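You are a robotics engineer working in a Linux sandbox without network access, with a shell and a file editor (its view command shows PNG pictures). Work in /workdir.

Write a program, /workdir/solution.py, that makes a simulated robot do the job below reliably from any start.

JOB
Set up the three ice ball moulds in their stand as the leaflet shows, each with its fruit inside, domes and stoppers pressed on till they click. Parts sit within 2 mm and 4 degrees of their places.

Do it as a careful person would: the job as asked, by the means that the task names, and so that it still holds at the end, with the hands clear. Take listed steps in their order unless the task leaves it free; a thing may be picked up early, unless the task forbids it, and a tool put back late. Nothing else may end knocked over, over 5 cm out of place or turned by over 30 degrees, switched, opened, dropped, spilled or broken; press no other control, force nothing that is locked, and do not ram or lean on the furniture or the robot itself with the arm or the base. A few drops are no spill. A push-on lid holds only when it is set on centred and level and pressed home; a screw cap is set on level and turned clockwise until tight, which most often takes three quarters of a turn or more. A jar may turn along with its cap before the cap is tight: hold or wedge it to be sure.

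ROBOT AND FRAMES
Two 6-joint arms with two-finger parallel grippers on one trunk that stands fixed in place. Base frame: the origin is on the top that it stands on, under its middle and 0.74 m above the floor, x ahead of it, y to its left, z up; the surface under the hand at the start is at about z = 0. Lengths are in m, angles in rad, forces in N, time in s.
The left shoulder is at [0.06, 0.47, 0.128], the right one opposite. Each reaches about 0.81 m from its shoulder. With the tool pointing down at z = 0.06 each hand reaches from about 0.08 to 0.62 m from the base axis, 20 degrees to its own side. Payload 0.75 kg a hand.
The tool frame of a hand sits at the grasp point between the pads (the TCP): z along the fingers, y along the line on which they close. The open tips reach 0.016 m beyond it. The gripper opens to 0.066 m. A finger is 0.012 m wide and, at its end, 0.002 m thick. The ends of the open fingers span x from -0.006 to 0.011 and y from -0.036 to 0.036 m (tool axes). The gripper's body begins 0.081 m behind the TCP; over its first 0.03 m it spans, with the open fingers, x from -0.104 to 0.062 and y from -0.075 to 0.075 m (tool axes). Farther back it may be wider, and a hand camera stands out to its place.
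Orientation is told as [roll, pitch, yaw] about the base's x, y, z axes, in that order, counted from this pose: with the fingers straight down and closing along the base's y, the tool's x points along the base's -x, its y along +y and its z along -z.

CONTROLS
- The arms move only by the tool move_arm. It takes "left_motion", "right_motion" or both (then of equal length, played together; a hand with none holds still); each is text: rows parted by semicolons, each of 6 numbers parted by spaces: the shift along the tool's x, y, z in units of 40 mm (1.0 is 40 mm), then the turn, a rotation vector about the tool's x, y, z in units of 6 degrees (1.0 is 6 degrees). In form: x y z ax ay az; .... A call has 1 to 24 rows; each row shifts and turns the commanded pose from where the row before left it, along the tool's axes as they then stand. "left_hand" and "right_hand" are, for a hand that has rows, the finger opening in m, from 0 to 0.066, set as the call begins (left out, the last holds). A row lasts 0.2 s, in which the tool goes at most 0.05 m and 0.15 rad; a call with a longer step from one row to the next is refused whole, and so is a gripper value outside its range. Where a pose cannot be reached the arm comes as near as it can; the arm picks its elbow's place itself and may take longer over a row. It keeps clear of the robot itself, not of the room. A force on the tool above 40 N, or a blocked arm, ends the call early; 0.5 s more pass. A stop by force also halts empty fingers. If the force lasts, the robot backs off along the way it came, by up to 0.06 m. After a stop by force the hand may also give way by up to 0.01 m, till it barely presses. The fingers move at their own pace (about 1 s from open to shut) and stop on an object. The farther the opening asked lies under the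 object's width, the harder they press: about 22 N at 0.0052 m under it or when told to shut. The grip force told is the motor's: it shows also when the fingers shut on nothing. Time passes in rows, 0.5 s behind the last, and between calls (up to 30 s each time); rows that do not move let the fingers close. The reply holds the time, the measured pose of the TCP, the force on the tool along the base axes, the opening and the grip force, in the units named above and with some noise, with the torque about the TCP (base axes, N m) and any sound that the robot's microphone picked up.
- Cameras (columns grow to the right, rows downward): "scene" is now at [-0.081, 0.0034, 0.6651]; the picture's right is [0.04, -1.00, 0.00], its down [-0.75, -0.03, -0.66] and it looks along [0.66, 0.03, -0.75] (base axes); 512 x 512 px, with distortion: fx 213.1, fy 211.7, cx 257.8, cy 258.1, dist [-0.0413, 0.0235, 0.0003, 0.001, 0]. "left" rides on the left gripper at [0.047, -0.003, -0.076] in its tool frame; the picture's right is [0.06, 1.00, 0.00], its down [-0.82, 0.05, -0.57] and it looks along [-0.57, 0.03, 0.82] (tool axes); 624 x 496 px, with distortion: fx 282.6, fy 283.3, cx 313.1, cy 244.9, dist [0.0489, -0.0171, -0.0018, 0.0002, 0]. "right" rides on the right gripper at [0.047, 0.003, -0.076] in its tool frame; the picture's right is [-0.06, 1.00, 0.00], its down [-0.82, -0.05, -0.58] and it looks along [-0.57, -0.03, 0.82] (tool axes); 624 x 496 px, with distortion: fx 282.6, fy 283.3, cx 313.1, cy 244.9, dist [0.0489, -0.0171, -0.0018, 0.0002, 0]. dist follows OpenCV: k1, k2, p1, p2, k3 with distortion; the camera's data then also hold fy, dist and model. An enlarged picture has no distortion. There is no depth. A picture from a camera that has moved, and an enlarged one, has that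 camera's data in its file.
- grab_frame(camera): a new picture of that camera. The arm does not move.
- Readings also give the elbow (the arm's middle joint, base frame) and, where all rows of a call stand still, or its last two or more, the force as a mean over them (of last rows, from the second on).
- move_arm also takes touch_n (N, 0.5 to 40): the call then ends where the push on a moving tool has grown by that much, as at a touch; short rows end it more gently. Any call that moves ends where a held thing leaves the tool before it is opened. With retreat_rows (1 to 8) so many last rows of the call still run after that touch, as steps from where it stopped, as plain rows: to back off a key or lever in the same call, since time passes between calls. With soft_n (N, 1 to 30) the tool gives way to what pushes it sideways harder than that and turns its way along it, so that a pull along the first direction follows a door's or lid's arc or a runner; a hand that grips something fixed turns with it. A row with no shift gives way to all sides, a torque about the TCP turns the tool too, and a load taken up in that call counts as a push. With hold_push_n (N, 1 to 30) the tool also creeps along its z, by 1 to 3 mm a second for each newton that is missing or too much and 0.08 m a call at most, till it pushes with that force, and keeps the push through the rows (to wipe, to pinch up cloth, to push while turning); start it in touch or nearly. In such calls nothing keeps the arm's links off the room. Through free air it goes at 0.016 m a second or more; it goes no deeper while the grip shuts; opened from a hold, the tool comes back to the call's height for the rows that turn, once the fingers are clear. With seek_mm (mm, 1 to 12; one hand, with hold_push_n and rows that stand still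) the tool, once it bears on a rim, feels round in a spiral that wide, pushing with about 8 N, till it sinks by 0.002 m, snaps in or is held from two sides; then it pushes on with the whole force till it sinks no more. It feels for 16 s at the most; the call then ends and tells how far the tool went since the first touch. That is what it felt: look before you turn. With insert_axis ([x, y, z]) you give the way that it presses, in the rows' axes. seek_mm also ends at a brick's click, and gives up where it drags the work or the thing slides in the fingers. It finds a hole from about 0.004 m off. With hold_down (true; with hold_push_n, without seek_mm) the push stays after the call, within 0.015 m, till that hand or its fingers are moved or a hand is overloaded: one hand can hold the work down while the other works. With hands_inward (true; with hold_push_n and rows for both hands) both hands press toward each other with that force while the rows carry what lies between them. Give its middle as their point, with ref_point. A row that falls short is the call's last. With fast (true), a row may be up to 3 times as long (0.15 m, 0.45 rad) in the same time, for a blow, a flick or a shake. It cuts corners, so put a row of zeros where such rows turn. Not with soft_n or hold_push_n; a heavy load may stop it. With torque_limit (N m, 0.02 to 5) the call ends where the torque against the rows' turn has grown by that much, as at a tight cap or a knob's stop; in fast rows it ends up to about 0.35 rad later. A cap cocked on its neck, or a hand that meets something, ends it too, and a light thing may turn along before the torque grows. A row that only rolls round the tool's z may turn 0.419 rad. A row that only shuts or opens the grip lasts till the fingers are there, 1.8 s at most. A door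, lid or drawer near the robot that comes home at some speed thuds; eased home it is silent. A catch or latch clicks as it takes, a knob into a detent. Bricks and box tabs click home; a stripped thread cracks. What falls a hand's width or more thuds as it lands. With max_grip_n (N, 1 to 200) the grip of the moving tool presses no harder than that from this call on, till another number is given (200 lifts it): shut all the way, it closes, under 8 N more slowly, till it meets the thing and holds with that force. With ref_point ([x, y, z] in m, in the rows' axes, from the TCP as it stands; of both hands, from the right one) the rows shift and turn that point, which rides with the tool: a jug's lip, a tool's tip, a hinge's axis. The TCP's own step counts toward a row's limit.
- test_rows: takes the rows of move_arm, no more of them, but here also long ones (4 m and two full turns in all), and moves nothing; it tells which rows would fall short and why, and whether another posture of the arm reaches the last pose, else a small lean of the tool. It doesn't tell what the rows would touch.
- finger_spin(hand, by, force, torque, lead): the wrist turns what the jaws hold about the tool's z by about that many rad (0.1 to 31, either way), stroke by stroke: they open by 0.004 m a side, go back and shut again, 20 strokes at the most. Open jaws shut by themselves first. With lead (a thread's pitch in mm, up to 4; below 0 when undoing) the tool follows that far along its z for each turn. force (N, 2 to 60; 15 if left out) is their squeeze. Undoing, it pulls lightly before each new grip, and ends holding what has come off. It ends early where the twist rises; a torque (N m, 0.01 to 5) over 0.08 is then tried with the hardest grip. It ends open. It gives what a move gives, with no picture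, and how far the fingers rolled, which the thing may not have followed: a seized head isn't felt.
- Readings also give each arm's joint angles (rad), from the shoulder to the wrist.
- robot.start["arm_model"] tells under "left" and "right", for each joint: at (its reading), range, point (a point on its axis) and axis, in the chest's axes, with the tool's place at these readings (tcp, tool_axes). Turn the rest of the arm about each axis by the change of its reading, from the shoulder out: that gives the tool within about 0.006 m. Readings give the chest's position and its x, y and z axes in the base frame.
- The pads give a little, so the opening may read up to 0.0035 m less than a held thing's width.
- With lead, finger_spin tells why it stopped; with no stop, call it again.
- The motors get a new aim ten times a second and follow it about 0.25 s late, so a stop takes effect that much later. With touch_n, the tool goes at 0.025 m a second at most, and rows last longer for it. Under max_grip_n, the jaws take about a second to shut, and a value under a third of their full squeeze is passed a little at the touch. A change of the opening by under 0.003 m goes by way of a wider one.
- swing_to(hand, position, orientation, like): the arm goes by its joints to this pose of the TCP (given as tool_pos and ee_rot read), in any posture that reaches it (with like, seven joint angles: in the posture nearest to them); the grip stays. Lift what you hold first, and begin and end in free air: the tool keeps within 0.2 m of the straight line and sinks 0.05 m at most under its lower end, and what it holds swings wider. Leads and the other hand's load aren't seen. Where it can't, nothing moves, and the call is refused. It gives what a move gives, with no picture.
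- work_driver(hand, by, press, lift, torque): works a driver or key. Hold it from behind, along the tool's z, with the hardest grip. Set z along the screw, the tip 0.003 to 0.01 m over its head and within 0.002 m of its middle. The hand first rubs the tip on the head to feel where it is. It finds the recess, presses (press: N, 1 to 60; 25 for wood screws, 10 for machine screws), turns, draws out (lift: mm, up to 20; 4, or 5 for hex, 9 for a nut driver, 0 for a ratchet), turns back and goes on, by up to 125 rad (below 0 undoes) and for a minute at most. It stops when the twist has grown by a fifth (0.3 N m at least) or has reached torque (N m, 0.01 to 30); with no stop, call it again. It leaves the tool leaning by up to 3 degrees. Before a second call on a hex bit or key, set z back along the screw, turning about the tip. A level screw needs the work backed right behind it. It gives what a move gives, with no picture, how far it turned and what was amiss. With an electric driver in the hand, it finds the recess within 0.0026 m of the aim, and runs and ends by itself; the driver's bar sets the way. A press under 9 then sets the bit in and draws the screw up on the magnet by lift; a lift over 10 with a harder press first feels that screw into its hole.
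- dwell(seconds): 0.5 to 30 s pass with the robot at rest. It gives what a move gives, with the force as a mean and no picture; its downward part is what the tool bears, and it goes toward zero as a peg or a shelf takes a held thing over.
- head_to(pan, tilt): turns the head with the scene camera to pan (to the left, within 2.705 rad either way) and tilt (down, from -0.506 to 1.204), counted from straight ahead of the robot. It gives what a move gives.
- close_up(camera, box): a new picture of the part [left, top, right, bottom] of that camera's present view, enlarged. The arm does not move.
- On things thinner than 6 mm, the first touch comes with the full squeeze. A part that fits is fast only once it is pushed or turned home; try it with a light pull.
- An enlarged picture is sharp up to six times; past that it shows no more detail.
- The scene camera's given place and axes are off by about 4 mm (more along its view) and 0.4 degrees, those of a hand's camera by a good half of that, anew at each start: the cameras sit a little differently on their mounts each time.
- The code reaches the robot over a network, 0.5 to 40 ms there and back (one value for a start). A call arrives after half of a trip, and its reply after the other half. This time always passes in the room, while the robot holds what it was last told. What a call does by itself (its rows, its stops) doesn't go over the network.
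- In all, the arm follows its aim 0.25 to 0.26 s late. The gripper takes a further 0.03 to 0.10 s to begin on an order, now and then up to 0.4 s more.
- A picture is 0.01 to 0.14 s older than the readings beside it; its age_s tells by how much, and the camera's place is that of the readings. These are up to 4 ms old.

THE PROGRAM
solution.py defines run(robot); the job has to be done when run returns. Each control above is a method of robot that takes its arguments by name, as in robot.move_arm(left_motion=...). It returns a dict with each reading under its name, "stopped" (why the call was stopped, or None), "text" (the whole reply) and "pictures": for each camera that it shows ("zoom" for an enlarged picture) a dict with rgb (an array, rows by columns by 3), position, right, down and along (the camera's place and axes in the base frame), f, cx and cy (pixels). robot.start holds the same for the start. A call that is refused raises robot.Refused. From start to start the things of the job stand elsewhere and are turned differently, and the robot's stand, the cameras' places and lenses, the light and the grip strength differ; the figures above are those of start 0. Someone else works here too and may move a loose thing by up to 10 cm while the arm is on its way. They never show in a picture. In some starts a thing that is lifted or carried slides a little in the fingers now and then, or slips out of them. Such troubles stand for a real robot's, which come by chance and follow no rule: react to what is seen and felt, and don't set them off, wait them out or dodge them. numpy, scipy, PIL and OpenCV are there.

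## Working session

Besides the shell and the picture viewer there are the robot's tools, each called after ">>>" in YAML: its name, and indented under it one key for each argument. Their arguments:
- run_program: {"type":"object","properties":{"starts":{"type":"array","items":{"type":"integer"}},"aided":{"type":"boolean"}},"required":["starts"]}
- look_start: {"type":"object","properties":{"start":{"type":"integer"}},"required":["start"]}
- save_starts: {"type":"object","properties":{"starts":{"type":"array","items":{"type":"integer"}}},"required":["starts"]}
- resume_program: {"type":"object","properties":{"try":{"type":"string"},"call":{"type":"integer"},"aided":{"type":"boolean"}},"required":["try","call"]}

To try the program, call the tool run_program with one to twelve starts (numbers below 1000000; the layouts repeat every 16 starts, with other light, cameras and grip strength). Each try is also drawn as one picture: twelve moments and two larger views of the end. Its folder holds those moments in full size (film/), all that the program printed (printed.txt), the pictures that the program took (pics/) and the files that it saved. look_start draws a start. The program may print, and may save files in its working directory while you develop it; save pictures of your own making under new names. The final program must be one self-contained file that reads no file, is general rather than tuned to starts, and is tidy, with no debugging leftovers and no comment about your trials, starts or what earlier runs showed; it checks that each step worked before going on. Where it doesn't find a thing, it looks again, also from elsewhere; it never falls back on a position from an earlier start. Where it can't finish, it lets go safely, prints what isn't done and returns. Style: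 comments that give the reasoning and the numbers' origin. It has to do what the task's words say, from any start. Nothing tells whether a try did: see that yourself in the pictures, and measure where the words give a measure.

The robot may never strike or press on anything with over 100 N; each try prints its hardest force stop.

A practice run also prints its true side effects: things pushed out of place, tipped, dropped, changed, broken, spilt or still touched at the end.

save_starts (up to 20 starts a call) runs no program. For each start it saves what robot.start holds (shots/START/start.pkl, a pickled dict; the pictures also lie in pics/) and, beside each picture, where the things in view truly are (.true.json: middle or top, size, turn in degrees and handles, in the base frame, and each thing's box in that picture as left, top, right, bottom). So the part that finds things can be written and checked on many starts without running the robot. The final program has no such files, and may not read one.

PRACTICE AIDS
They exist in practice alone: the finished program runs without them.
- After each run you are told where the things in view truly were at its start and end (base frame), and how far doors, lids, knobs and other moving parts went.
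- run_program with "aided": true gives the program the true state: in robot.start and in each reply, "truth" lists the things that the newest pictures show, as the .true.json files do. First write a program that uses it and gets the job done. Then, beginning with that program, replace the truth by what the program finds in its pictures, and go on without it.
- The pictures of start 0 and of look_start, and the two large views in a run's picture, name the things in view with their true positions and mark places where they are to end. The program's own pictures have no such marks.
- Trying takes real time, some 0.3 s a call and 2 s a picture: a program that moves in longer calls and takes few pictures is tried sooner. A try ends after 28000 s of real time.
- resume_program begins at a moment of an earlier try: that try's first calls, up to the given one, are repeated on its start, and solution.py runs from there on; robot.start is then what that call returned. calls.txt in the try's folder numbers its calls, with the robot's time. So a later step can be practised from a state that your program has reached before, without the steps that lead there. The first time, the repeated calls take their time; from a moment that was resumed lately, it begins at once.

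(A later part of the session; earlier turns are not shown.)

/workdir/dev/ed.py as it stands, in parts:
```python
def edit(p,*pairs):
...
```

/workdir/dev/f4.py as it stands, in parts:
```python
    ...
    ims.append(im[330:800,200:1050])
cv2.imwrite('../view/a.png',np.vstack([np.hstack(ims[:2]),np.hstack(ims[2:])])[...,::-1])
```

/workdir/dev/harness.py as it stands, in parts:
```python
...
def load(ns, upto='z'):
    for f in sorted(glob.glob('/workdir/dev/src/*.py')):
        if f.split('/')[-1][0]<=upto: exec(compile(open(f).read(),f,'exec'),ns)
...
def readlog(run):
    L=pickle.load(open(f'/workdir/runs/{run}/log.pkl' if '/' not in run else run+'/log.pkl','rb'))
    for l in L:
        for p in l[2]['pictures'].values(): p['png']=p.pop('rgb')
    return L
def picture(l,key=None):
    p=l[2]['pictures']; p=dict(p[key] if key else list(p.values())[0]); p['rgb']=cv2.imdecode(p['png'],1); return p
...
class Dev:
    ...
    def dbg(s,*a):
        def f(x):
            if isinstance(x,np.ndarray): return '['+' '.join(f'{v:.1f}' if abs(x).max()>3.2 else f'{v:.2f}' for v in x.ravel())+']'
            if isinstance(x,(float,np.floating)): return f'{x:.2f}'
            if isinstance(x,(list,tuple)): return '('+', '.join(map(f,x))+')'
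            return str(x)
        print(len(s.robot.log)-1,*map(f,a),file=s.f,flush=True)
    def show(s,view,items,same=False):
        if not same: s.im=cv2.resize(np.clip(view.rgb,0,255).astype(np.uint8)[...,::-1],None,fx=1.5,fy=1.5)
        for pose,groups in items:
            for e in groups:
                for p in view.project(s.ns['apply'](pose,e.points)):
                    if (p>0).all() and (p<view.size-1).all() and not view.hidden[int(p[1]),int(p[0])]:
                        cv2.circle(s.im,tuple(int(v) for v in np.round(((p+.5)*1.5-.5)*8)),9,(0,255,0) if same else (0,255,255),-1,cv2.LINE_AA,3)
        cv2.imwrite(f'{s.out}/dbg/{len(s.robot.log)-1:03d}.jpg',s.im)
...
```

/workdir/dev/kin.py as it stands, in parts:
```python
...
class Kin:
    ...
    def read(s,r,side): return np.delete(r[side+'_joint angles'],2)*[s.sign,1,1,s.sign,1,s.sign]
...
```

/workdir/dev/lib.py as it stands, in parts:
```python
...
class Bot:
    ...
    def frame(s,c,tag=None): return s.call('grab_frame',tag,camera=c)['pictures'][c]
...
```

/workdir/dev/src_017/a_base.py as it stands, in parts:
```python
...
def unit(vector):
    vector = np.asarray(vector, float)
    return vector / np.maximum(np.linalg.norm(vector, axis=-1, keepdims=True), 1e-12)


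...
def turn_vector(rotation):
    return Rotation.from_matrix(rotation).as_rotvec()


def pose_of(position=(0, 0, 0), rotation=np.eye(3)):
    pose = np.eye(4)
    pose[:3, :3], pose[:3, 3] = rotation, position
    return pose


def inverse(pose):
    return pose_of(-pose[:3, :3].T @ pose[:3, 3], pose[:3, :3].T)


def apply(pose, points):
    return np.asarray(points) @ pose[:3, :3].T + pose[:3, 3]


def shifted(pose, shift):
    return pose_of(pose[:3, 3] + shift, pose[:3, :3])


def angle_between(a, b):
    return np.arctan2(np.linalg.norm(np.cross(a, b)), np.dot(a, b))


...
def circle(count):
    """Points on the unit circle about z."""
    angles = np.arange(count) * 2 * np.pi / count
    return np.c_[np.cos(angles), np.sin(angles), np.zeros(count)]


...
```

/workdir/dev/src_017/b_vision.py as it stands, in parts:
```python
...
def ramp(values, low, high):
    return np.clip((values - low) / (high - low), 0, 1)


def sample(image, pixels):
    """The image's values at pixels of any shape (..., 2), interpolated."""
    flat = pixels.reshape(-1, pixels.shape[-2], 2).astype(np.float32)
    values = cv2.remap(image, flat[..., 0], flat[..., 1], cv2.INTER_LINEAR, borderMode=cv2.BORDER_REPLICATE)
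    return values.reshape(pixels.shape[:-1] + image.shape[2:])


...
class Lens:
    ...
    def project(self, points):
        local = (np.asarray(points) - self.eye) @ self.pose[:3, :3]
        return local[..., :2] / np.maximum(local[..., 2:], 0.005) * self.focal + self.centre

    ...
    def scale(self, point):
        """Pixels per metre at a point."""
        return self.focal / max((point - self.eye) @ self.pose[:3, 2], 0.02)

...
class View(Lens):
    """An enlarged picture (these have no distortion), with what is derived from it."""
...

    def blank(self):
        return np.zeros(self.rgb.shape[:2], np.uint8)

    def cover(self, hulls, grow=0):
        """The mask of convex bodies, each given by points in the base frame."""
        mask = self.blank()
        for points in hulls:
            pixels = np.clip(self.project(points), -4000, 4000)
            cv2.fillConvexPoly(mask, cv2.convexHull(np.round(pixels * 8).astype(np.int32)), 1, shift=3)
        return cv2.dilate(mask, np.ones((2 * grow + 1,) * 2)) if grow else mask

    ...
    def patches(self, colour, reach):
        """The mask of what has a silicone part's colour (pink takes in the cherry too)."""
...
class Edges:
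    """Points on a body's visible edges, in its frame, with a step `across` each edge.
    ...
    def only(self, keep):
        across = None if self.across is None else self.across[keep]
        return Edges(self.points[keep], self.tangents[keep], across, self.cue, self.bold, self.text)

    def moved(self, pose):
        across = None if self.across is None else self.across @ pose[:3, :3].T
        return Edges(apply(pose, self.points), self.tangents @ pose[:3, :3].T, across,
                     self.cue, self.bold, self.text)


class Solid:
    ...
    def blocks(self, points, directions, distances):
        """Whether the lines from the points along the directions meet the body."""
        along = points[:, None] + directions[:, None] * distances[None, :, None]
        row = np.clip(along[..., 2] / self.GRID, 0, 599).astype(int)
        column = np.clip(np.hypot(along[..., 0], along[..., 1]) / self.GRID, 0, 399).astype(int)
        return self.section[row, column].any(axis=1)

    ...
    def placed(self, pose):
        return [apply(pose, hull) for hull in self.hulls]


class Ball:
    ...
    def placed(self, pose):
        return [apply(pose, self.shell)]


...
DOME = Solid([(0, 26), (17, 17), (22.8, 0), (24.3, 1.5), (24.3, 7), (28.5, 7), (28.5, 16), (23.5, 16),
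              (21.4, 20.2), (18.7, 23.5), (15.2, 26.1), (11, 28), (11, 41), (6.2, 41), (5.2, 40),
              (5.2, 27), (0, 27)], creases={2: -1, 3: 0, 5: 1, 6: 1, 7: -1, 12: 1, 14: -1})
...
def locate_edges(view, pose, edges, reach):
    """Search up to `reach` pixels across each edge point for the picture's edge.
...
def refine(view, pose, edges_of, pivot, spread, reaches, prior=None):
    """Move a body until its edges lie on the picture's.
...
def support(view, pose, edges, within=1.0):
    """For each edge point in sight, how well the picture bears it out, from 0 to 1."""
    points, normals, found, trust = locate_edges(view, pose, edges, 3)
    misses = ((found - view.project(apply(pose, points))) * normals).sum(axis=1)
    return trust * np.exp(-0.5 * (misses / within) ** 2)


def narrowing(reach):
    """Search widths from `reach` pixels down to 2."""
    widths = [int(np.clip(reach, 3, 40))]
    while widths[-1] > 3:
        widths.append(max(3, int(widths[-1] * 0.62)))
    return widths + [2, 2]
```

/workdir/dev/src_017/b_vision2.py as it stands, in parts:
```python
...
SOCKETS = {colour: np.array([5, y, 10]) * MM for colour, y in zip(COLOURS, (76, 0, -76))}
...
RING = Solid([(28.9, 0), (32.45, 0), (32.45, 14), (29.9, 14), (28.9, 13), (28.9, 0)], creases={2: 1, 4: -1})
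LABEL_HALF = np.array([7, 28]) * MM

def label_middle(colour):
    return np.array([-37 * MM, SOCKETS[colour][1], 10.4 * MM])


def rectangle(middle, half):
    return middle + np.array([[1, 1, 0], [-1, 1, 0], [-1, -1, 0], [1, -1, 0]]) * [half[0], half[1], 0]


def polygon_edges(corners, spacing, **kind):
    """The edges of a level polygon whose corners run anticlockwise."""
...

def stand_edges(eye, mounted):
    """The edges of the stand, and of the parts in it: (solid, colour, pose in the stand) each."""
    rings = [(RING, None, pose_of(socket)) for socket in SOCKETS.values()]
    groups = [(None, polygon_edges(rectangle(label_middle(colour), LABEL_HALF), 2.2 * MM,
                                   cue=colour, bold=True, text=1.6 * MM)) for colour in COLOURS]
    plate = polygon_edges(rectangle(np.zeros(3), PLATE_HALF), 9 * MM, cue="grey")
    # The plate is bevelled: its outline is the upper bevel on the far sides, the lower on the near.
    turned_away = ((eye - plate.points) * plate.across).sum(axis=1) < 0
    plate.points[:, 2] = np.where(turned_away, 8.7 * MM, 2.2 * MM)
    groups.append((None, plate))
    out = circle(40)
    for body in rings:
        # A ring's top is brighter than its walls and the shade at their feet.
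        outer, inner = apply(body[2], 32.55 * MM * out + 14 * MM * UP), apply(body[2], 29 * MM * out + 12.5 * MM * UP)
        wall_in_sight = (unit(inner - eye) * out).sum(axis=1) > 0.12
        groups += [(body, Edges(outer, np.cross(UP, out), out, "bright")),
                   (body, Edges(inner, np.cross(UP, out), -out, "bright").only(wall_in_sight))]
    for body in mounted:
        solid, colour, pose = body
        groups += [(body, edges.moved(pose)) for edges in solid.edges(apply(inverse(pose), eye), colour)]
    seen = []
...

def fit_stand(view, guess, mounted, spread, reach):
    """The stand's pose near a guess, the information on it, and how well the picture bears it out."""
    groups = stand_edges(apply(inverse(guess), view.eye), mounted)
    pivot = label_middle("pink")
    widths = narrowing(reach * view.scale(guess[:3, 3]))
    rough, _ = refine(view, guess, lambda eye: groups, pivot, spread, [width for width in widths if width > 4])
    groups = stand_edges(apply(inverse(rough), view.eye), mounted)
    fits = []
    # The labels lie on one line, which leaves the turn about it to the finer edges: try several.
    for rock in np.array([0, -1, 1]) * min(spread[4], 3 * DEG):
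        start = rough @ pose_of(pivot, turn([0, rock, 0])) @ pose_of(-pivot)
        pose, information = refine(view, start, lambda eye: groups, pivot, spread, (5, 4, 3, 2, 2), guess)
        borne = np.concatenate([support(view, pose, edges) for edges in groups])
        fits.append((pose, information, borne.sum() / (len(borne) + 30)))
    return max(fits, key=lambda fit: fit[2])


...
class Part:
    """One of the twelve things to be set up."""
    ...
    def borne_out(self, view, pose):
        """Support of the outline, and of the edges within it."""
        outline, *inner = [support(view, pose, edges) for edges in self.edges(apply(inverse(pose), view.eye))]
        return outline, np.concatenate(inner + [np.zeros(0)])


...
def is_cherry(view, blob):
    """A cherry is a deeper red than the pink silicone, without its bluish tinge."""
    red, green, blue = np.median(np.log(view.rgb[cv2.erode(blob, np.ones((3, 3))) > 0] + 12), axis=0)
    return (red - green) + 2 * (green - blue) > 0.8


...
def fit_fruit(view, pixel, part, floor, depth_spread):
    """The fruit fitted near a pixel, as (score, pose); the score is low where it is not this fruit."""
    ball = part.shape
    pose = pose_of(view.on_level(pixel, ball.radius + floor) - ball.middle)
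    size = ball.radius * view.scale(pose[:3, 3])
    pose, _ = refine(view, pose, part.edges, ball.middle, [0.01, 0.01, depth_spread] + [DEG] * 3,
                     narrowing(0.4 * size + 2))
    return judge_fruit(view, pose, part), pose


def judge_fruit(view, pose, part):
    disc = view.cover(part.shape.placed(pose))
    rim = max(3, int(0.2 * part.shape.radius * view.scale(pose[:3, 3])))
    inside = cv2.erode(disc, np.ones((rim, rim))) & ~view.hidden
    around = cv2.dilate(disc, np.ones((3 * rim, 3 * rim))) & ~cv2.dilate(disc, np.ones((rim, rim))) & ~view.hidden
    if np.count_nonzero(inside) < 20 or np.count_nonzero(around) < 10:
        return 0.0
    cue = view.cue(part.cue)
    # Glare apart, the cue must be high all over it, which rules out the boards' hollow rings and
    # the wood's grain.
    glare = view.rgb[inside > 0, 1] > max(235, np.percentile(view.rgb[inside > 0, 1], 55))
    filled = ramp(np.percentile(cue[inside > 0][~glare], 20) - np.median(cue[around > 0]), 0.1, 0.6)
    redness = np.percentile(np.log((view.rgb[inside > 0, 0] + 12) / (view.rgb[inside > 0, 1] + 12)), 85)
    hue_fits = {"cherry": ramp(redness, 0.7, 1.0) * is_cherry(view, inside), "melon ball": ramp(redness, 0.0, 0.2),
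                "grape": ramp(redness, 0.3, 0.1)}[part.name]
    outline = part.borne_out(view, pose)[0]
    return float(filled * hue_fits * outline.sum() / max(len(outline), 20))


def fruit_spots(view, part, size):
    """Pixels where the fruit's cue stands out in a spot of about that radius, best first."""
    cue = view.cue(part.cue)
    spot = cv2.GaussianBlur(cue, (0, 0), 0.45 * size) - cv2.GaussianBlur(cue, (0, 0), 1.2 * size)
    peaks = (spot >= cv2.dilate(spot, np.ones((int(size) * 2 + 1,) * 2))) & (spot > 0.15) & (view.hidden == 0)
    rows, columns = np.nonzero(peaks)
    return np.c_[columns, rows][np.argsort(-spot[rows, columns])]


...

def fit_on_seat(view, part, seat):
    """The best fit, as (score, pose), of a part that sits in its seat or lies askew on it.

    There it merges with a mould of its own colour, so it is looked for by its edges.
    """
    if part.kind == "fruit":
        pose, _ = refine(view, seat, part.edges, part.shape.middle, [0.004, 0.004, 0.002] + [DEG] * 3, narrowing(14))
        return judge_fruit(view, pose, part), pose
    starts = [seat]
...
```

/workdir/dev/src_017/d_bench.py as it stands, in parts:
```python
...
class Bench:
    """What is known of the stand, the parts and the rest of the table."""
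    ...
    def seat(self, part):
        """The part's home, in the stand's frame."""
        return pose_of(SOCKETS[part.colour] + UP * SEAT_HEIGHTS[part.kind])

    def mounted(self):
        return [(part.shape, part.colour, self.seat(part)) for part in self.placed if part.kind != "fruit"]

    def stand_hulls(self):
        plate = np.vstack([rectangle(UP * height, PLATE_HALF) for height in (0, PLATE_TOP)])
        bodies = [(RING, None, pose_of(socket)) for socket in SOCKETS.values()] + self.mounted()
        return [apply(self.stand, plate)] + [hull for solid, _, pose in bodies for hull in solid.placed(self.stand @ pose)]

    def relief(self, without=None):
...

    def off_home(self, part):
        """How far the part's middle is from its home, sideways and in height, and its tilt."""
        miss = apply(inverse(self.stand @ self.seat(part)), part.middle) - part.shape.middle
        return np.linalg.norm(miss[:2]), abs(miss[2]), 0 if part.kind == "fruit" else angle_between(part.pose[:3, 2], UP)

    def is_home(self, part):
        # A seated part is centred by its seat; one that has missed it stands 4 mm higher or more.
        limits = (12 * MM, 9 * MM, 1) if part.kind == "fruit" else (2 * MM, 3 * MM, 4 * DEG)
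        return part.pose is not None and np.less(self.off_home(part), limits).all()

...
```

View /workdir/view/a.png

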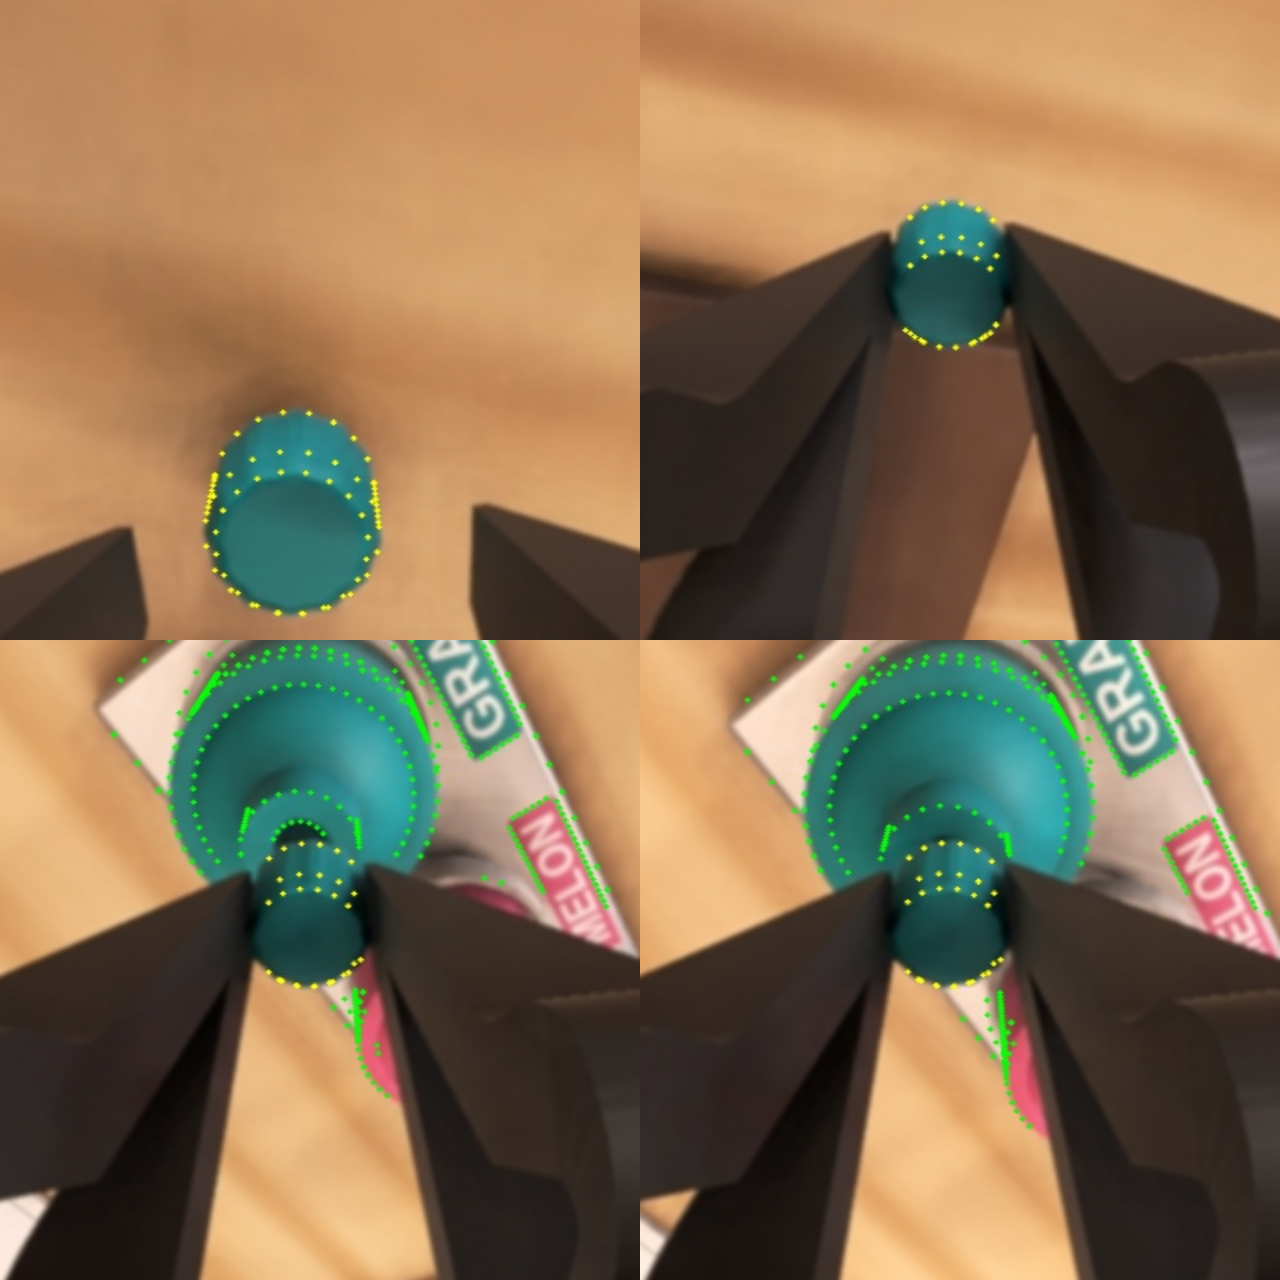

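```bash
cd /workdir; ls view | head -80; ls runs; ls pics | head
```

```text
a.png
b.png
g_cup.png
g_dome.png
g_stop.png
m0.png
m1.png
002_start1
003_start0
004_start0
005_start5
005_start6
008_start0
009_start2
009_start4
010_start1
011_start24
011_start26
011_start43
011_start45
011_start5
011_start55
012_start0
013_start0
014_start0
015_start0
016_start0
017_start0
```

```bash
cd /workdir; ls runs/002_start1 runs/002_start1/pics runs/003_start0/pics| head -60
```

```text
runs/002_start1:
pics

runs/002_start1/pics:
000_left.json
000_left.png
000_right.json
000_right.png
000_scene.json
000_scene.png

runs/003_start0/pics:
000_left.json
000_left.png
000_right.json
000_right.png
000_scene.json
000_scene.png
002_zoom.json
002_zoom.png
003_zoom.json
003_zoom.png
004_zoom.json
004_zoom.png
005_zoom.json
005_zoom.png
006_zoom.json
006_zoom.png
007_zoom.json
007_zoom.png
036_right.json
036_right.png
037_zoom.json
037_zoom.png
```

View /workdir/runs/003_start0/pics/002_zoom.png

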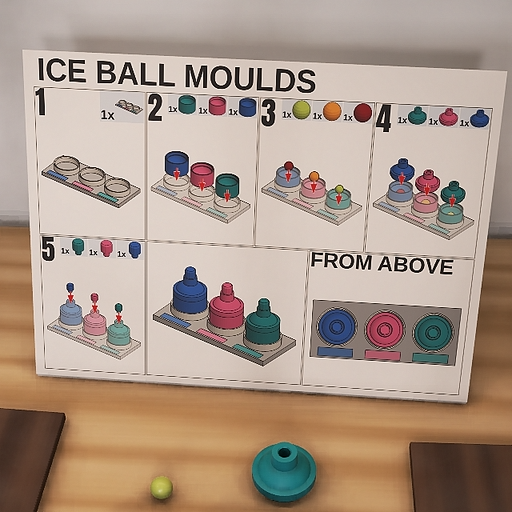

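```bash
cd /workdir/dev; cat ed.py; python3 - <<'E'
from ed import edit
edit('b_vision2.py',
(('def stand_edges(eye, mounted):','    groups = [(None, polygon_edges(rectangle(label_middle(colour), LABEL_HALF), 2.2 * MM,'),
'''def unblocked(points, eye, bodies):
    """Which of the points no body hides from the eye."""
    clear = np.ones(len(points), bool)
    for body in bodies:
        local = apply(inverse(body.pose), points)
        near = clear & (np.hypot(local[:, 0], local[:, 1]) < 0.09)
        sight = unit(apply(inverse(body.pose), eye) - local[near])
        clear[near] = ~body.solid.blocks(local[near], sight, np.arange(0, 0.1, 1.5 * MM))
    return clear


def stand_edges(eye, mounted):
    """The edges of the stand, and of the bodies mounted in it."""
'''))
E
sed -n 28,50p src/b_vision2.py
```

```text
def edit(p,*pairs):
    p='/workdir/dev/src/'+p; s=open(p).read()
    for a,b in pairs:
        if isinstance(a,tuple):
            i=s.index(a[0]); j=s.index(a[1],i) if a[1] else len(s); s=s[:i]+b+s[j:]
        else:
            assert a in s,a; s=s.replace(a,b)
    open(p,'w').write(s)
        tangents.append(np.tile(unit(end - start), (count, 1)))
    points, tangents = np.vstack(points), np.vstack(tangents)
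    return Edges(points, tangents, np.cross(tangents, UP), **kind)


def unblocked(points, eye, bodies):
    """Which of the points no body hides from the eye."""
    clear = np.ones(len(points), bool)
    for body in bodies:
        local = apply(inverse(body.pose), points)
        near = clear & (np.hypot(local[:, 0], local[:, 1]) < 0.09)
        sight = unit(apply(inverse(body.pose), eye) - local[near])
        clear[near] = ~body.solid.blocks(local[near], sight, np.arange(0, 0.1, 1.5 * MM))
    return clear


def stand_edges(eye, mounted):
    """The edges of the stand, and of the bodies mounted in it."""
    groups = [(None, polygon_edges(rectangle(label_middle(colour), LABEL_HALF), 2.2 * MM,
                                   cue=colour, bold=True, text=1.6 * MM)) for colour in COLOURS]
    plate = polygon_edges(rectangle(np.zeros(3), PLATE_HALF), 9 * MM, cue="grey")
    # The plate is bevelled: its outline is the upper bevel on the far sides, the lower on the near.
    turned_away = ((eye - plate.points) * plate.across).sum(axis=1) < 0
```

```bash
cd /workdir/dev; python3 - <<'E'
from ed import edit
edit('b_vision.py',
('''    def blank(self):
''','''    def in_frame(self, frame):
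        """The same picture, for things whose poses are told in that frame."""
        view = copy.copy(self)
        view.pose = inverse(frame) @ self.pose
        return view

    def blank(self):
'''))
edit('b_vision2.py',
('''LABEL_HALF = np''','''Body = collections.namedtuple("Body", "solid colour pose")         # its pose is in the stand's frame
RINGS = [Body(RING, None, pose_of(socket)) for socket in SOCKETS.values()]
LABEL_HALF = np'''),
(('    for body in rings:\n        # A ring','def fit_stand'),
'''    for ring in RINGS:
        # A ring's top is brighter than its walls and the shade at their feet.
        outer, inner = (apply(ring.pose, (r * out + z * UP) * MM) for r, z in ((32.55, 14), (29, 12.5)))
        wall_in_sight = (unit(inner - eye) * out).sum(axis=1) > 0.12
        groups += [(ring, Edges(outer, np.cross(UP, out), out, "bright")),
                   (ring, Edges(inner, np.cross(UP, out), -out, "bright").only(wall_in_sight))]
    for body in mounted:
        groups += [(body, edges.moved(body.pose)) for edges in body.solid.edges(apply(inverse(body.pose), eye), body.colour)]
    return [edges.only(unblocked(edges.points, eye, [body for body in RINGS + mounted if body is not owner]))
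            for owner, edges in groups]


'''),
(('    return judge_fruit(view, pose, part), pose\n\n\ndef judge_fruit','def fruit_spots'),
'''    return judge_fruit(view, pose, part), pose


def judge_fruit(view, pose, part, by_hue=True):
    """From 0 to 1, how well the picture shows the fruit there. In a cup, its hue takes on the cup's."""
    disc = view.cover(part.shape.placed(pose))
    rim = max(3, int(0.2 * part.shape.radius * view.scale(pose[:3, 3])))
    inside = cv2.erode(disc, np.ones((rim, rim))) & ~view.hidden
    around = cv2.dilate(disc, np.ones((3 * rim, 3 * rim))) & ~cv2.dilate(disc, np.ones((rim, rim))) & ~view.hidden
    if np.count_nonzero(inside) < 20 or np.count_nonzero(around) < 10:
        return 0.0
    cue = view.cue(part.cue)
    # Glare apart, the cue must be high all over it, which rules out the boards' hollow rings and
    # the wood's grain.
    glare = view.rgb[inside > 0, 1] > max(235, np.percentile(view.rgb[inside > 0, 1], 55))
    filled = ramp(np.percentile(cue[inside > 0][~glare], 20) - np.median(cue[around > 0]), 0.1, 0.6)
    redness = np.percentile(np.log((view.rgb[inside > 0, 0] + 12) / (view.rgb[inside > 0, 1] + 12)), 85)
    hue_fits = {"cherry": ramp(redness, 0.7, 1.0) * is_cherry(view, inside), "melon ball": ramp(redness, 0.0, 0.2),
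                "grape": ramp(redness, 0.3, 0.1)}[part.name] if by_hue else 1
    outline = part.borne_out(view, pose)[0]
    return float(filled * hue_fits * outline.sum() / max(len(outline), 20))


'''),
(('def fit_on_seat',None),
'''def hole_depth(view, dome_pose):
    """How much darker a dome's hole is than its neck's top: 0 where it is stopped, 0.5 and more if open."""
    hole, top = (np.median(sample(view.rgb.max(axis=2), view.project(apply(dome_pose, r * circle(24) + DOME.height * UP))))
                 for r in (2.5 * MM, 8.5 * MM))
    return 1 - hole / (top + 1)


def fit_on_seat(view, part, seat, mounted):
    """The pose of a part that sits in its seat or lies askew on it, or None; all in the stand's frame."""
    if part.kind == "fruit":
        pose, _ = refine(view, seat, part.edges, part.shape.middle, [0.004, 0.004, 0.002] + [DEG] * 3, narrowing(14))
        dbg('   fruit', judge_fruit(view, pose, part, by_hue=False))  #DBG
        return pose if judge_fruit(view, pose, part, by_hue=False) > 0.2 else None
    alike = [body for body in mounted if body.colour == part.colour]
    if part.kind == "stopper":
        # It hardly shows against its dome, but it covers the hole. Unpressed, it is about half in.
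        dbg('   hole', hole_depth(view, alike[-1].pose))  #DBG
        return shifted(seat, 5 * MM * UP) if hole_depth(view, alike[-1].pose) < 0.35 else None
    backdrop = view.cover([hull for body in alike for hull in body.solid.placed(body.pose)])
    backdrop = cv2.erode(backdrop, np.ones((3, 3)))
    coloured = view.patches(part.colour, 0.008 * view.scale(seat[:3, 3]))

    def edges_at(pose):
        """Against a mould of its own colour, its outline shows only by light and shade."""
        eye = apply(inverse(pose), view.eye)
        outline, *inner = [edges.only(unblocked(apply(pose, edges.points), view.eye, RINGS)) for edges in part.edges(eye)]
        merges = sample(backdrop, view.project(apply(pose, outline.points))) > 0
        return [outline.only(~merges), Edges(outline.points, outline.tangents).only(merges)] + inner

    def score(pose):
        outline, *rest = [support(view, pose, edges) for edges in edges_at(pose)]
        rest, body = np.concatenate(rest), view.cover(part.shape.placed(pose))
        inside = cv2.erode(body, np.ones((5, 5))) & ~view.hidden
        stray = 1 - np.count_nonzero(inside & coloured) / max(np.count_nonzero(inside), 1)
        whole = ramp(stray, 0.45, 0.25) if part.kind == "cup" else ramp(hole_depth(view, pose), 0.2, 0.4) * ramp(stray, 0.2, 0.08)
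        return whole * (0.6 * outline.sum() / (len(outline) + 5) + 0.4 * rest.sum() / (len(rest) + 5))

    reaches, fits = narrowing(4 * MM * view.scale(seat[:3, 3])), []
    for start in [seat] + [shifted(seat, ring * 7 * MM * out + 5 * MM * UP) for ring in (1, 2, 3) for out in circle(6 * ring)]:
        groups = edges_at(start)
        pose, _ = refine(view, start, lambda eye: groups, part.shape.middle, [0.004] * 3 + [6 * DEG] * 3, reaches[:-2])
        groups = edges_at(pose)
        pose, _ = refine(view, pose, lambda eye: groups, part.shape.middle, [0.004] * 3 + [6 * DEG] * 3, (4, 3, 2))
        fits.append((score(pose), pose))
        if fits[0][0] > 0.6:
            break
    quality, pose = max(fits, key=lambda fit: fit[0])
    dbg('   on seat', fits[0][0], quality)  #DBG
    return pose if quality > 0.4 else None
'''))
edit('d_bench.py',
('[(part.shape, part.colour, self.seat(part)) for part','[Body(part.shape, part.colour, self.seat(part)) for part'),
('''        bodies = [(RING, None, pose_of(socket)) for socket in SOCKETS.values()] + self.mounted()
        return [apply(self.stand, plate)] + [hull for solid, _, pose in bodies for hull in solid.placed(self.stand @ pose)]
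''','''        return [apply(self.stand, plate)] + [hull for body in RINGS + self.mounted()
                                             for hull in body.solid.placed(self.stand @ body.pose)]
'''))
E
cat > s1.py <<'E'
# seat checks on logged looks
import harness,pickle,sys,os,time,numpy as np,cv2
ns={}; harness.load(ns); globals().update(ns); out=[]; ns['dbg']=lambda *a: out.extend(round(float(x),2) for x in a[1:])
run=sys.argv[1]; L=harness.readlog(run); rec={r['call']:r for r in pickle.load(open(f'looks_{run}.pkl','rb'))}
class R: start={'pictures':{'scene':harness.picture(L[0],'scene')}}
b=Bench(R); P={p.name:p for p in b.parts}
def test(call,name,placed):
    r=rec[call]; v=View(harness.picture(L[call]),r['pose']); v.hidden=r['hidden'].copy()
    b.placed=[P[n] for n in r['placed']]; st,_,q=fit_stand(v,r['stand'],b.mounted(),[0.003]*3+[0.012]*3,0.005)
    b.placed=b.parts[:placed] if isinstance(placed,int) else b.placed+[P[n] for n in placed]
    t=time.time(); out.clear(); p=P[name]; pose=fit_on_seat(v.in_frame(st),p,b.seat(p),b.mounted())
    print(call,name,out,None if pose is None else (((pose-b.seat(p))[:3,3]*1000).round(1),round(angle_between(pose[:3,2],UP)/DEG,1)),round(time.time()-t,1))
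for a in eval(sys.argv[2]): test(*a)
E
python3 s1.py 017_start0 "[(58,'blue cup',[]),(83,'pink cup',[]),(109,'teal cup',[]),(135,'cherry',[]),(142,'cherry',[]),(218,'melon ball',[]),(245,'grape',[]),(271,'pink dome',[]),(298,'teal dome',[]),(364,'teal stopper',[]),(19,'blue cup',[]),(9,'blue cup',[]),(12,'pink cup',[]),(58,'cherry',['blue cup']),(83,'melon ball',['pink cup']),(109,'grape',['teal cup']),(135,'blue dome',[]),(218,'pink dome',[]),(245,'teal dome',[]),(271,'pink stopper',['pink dome']),(298,'teal stopper',['teal dome'])]"
```

```text
58 blue cup [0.56, 0.56] (array([ 0.5, -0.7, -0.7]), np.float64(1.0)) 0.7
83 pink cup [0.61, 0.61] (array([-0.5, -1. ,  0.2]), np.float64(2.8)) 0.0
109 teal cup [0.57, 0.57] (array([-1.6, -1.4, -1.6]), np.float64(2.7)) 0.7
135 cherry [0.89] (array([ 1.7, -1.8, -2.8]), np.float64(0.0)) 0.0
142 cherry [0.87] (array([ 1.9, -1.9, -2.5]), np.float64(0.0)) 0.0
218 melon ball [0.59] (array([ 1.1, -1.1, -0.8]), np.float64(0.0)) 0.0
245 grape [0.97] (array([ 0.7, -1.7, -1.1]), np.float64(0.0)) 0.0
271 pink dome [0.62, 0.62] (array([ 0.5, -0.1, -1.2]), np.float64(0.3)) 0.0
298 teal dome [0.28, 0.34] None 1.8
364 teal stopper [-0.06] (array([0., 0., 5.]), np.float64(0.0)) 0.0
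19 blue cup [0.0, 0.0] None 0.7
9 blue cup [0.0, 0.0] None 0.8
12 pink cup [0.0, 0.0] None 0.7
58 cherry [0.0] None 0.0
83 melon ball [0.0] None 0.0
109 grape [0.0] None 0.0
135 blue dome [0.04, 0.16] None 1.7
218 pink dome [0.11, 0.11] None 1.8
245 teal dome [0.0, 0.01] None 1.8
271 pink stopper [0.81] None 0.0
298 teal stopper [0.57] None 0.1
```

```bash
cd /workdir/dev; cat > s2.py <<'E'
exec(open('s1.py').read().split('def test')[0])
def draw(call,name):
    r=rec[call]; v=View(harness.picture(L[call]),r['pose']); v.hidden=r['hidden'].copy()
    b.placed=[P[n] for n in r['placed']]; st,_,q=fit_stand(v,r['stand'],b.mounted(),[0.003]*3+[0.012]*3,0.005)
    print(call,q,((st-r['stand'])[:3,3]*1000).round(1),(turn_vector(st[:3,:3]@r['stand'][:3,:3].T)/DEG).round(1))
    v=v.in_frame(st); p=P[name]; pose=b.seat(p); c=v.project(apply(pose,p.shape.middle)).astype(int); S=4; H=80
    im=cv2.resize(np.clip(v.rgb,0,255).astype(np.uint8)[...,::-1],None,fx=S,fy=S,interpolation=cv2.INTER_CUBIC)
    for e in p.edges(apply(inverse(pose),v.eye)):
        e=e.only(unblocked(apply(pose,e.points),v.eye,RINGS))
        pts,n,f,t=locate_edges(v,pose,e,3); s=support(v,pose,e)
        for a,bb,tt in zip(v.project(apply(pose,pts)),f,t):
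            cv2.circle(im,tuple(((a+.5)*S-.5).round().astype(int)),1,(255,255,255),-1); cv2.circle(im,tuple(((bb+.5)*S-.5).round().astype(int)),2,(0,int(255*tt),int(255*(1-tt))),-1)
    im=cv2.copyMakeBorder(im,400,400,400,400,0)
    return im[400+(c[1]-H)*S:400+(c[1]+H)*S,400+(c[0]-H)*S:400+(c[0]+H)*S]
ims=[draw(*a) for a in eval(sys.argv[2])]
cv2.imwrite('../view/a.png',np.vstack([np.hstack(ims[i:i+2]) for i in range(0,len(ims),2)]))
E
python3 s2.py 017_start0 "[(58,'blue cup'),(109,'teal cup'),(271,'pink dome'),(298,'teal dome')]"
```

```text
58 0.6621964770149821 [ 0.4 -1.   0.5] [ 0.1 -0.2  0.1]
109 0.5744649548562442 [-0.5  0.2  0.6] [0.3 0.7 0.2]
271 0.5317344383581731 [-2.   0.4  1.4] [-0.6  0.5  0.1]
298 0.4563406301582171 [-1.2 -0.9  5.4] [-1.4 -0.5  0.6]
```

View /workdir/view/a.png

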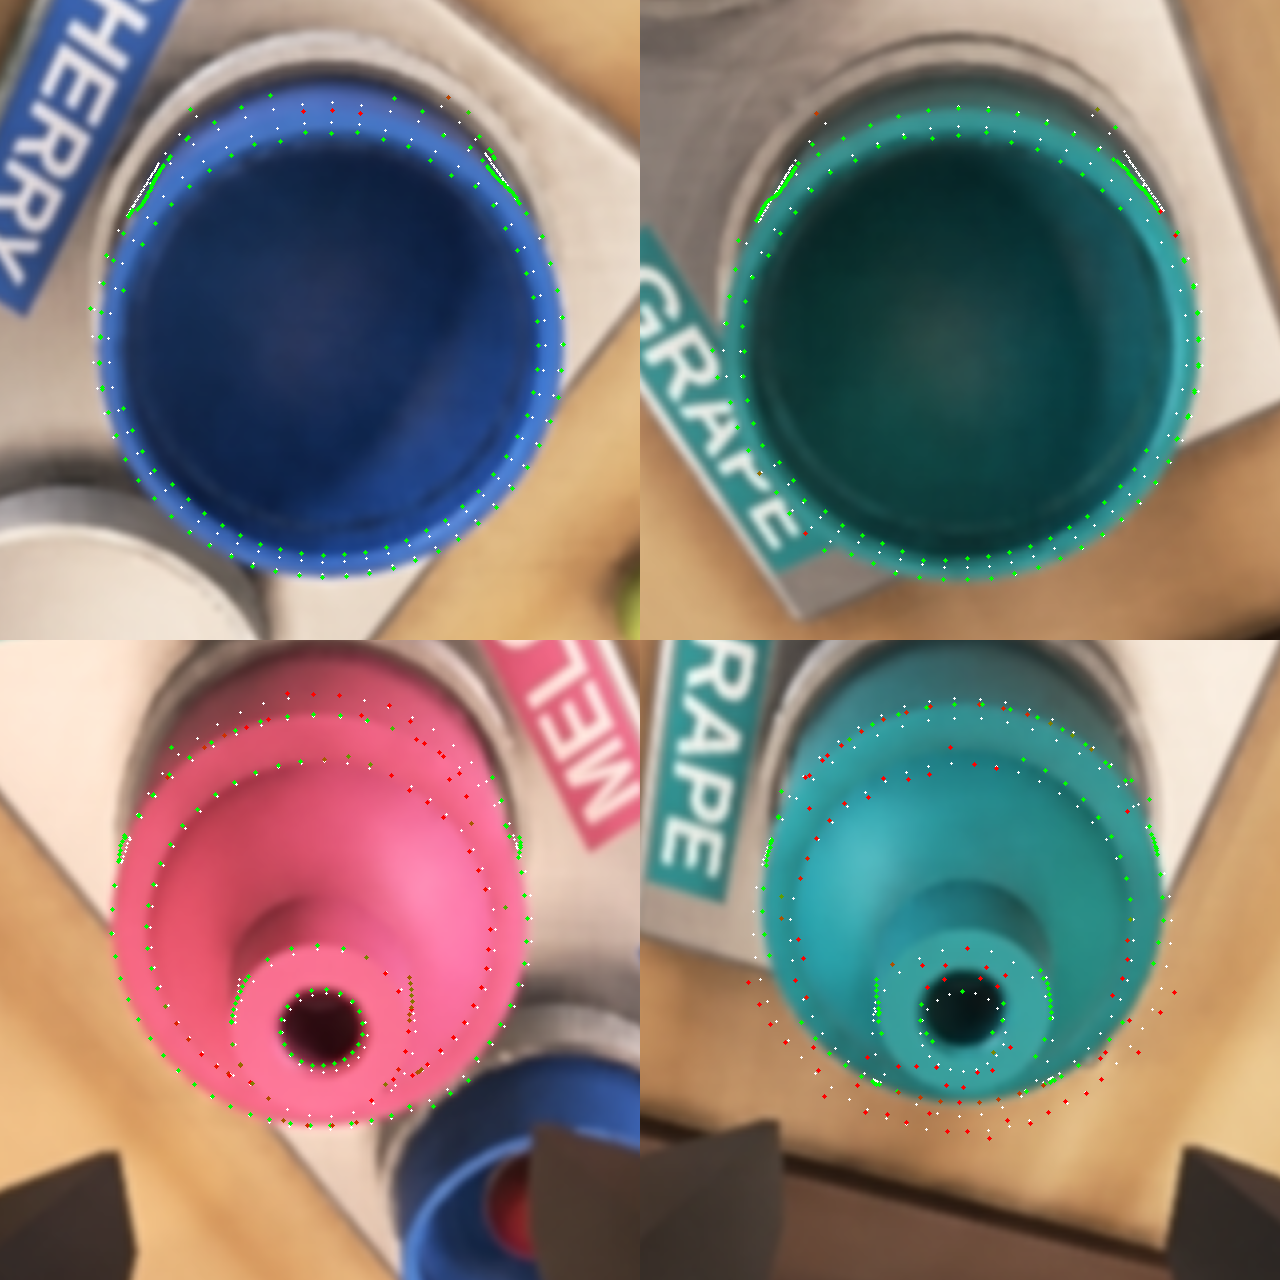

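```bash
cd /workdir/dev; python3 - <<'E'
from ed import edit
edit('b_vision2.py',
("[support(view, pose, edges) for edges in edges_at(pose)]","[support(view, pose, edges, 1.5) for edges in edges_at(pose)]"),
)
edit('d_bench.py',
('''    def off_home(self, part):''','''    def inspect(self, view, part):
        """Whether the view shows the part in its seat, or askew on it; notes its pose."""
        # The stand is placed by all but this mould, whose state is in question.
        around = copy.copy(view)
        others = [body for body in self.mounted() if body.colour != part.colour]
        if part.kind in ("dome", "stopper"):
            around.hidden = view.hidden | view.cover(DOME.placed(self.stand @ self.seat(Part("dome", part.colour))), 6)
        stand, _, quality = fit_stand(around, self.stand, others, [0.002] * 3 + [0.01] * 3, 0.005)
        view = view.in_frame(stand if quality > 0.3 else self.stand)
        pose = fit_on_seat(view, part, self.seat(part), self.mounted())
        show(view, [] if pose is None else [(pose, part.edges(apply(inverse(pose), view.eye)))])  #DBG
        part.pose = None if pose is None else self.stand @ pose
        dbg('  seat?', quality, (stand - self.stand)[:3, 3] / MM, pose is not None and np.array(self.off_home(part)) / [MM, MM, DEG])  #DBG
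        return pose is not None

    def off_home(self, part):'''),
('''        # A seated part is centred by its seat; one that has missed it stands 4 mm higher or more.
        limits = (12 * MM, 9 * MM, 1) if part.kind == "fruit" else (2 * MM, 3 * MM, 4 * DEG)
''','''        # A seated part is centred by its seat; one that has missed it stands on a rim, high or tilted.
        limits = (12 * MM, 9 * MM, 1) if part.kind == "fruit" else (3.5 * MM, 4 * MM, 6 * DEG)
'''))
E
cat > s1.py <<'E'
# seat checks on logged looks
import harness,pickle,sys,os,time,numpy as np,cv2
ns={}; harness.load(ns); globals().update(ns); out=[]; ns['dbg']=lambda *a: out.extend(np.round(np.array(x,float),2).tolist() for x in a[1:]); ns['show']=lambda *a,**k:None
run=sys.argv[1]; L=harness.readlog(run); rec={r['call']:r for r in pickle.load(open(f'looks_{run}.pkl','rb'))}
class R: start={'pictures':{'scene':harness.picture(L[0],'scene')}}
b=Bench(R); P={p.name:p for p in b.parts}
def test(call,name,placed):
    r=rec[call]; v=View(harness.picture(L[call]),r['pose']); v.hidden=r['hidden'].copy()
    b.placed=[P[n] for n in r['placed']+placed]; b.stand=r['stand']
    t=time.time(); out.clear(); p=P[name]; b.inspect(v,p)
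    print(call,name,out,round(time.time()-t,1))
for a in eval(sys.argv[2]): test(*a)
E
python3 s1.py 017_start0 "[(58,'blue cup',[]),(83,'pink cup',[]),(109,'teal cup',[]),(135,'cherry',[]),(142,'cherry',[]),(218,'melon ball',[]),(245,'grape',[]),(271,'pink dome',[]),(298,'teal dome',[]),(364,'teal stopper',[]),(19,'blue cup',[]),(135,'blue dome',[]),(218,'pink dome',[]),(245,'teal dome',[]),(271,'pink stopper',['pink dome']),(298,'teal stopper',['teal dome'])]"
```

```text
58 blue cup [0.67, 0.67, 0.66, [0.35, -0.97, 0.55], [0.8, 0.54, 0.9]] 0.1
83 pink cup [0.68, 0.68, 0.56, [-0.31, -0.87, 0.04], [0.48, 0.12, 2.79]] 0.1
109 teal cup [0.67, 0.67, 0.57, [-0.53, 0.18, 0.64], [1.22, 1.61, 2.73]] 0.1
135 cherry [0.83, 0.56, [-0.59, 0.3, 0.86], [2.97, 3.05, 0.0]] 0.1
142 cherry [0.85, 0.55, [0.38, -0.25, 0.71], [2.91, 2.86, 0.0]] 0.1
218 melon ball [0.58, 0.55, [-0.86, -0.64, 0.97], [1.55, 0.83, 0.0]] 0.1
245 grape [0.97, 0.49, [-0.83, 0.53, -0.02], [1.86, 1.31, 0.0]] 0.1
271 pink dome [0.68, 0.68, 0.68, [-2.02, 0.36, 1.39], [0.55, 1.18, 0.23]] 0.2
298 teal dome [0.75, 0.75, 0.65, [-1.14, 0.55, 0.02], [0.5, 0.32, 0.08]] 0.1
364 teal stopper [-0.08, 0.57, [-0.31, 0.86, 1.64], [0.0, 5.0, 0.0]] 0.2
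19 blue cup [0.0, 0.0, 0.78, [-0.09, 0.93, -0.09], 0.0] 0.8
135 blue dome [0.14, 0.14, 0.61, [-0.59, 0.37, 0.96], 0.0] 1.9
218 pink dome [0.17, 0.17, 0.61, [-0.87, -0.64, 0.96], 0.0] 1.8
245 teal dome [0.0, 0.0, 0.56, [-0.82, 0.56, -0.03], 0.0] 1.8
271 pink stopper [0.81, 0.68, [-2.02, 0.36, 1.39], 0.0] 0.2
298 teal stopper [0.8, 0.65, [-1.14, 0.55, 0.02], 0.0] 0.2
```

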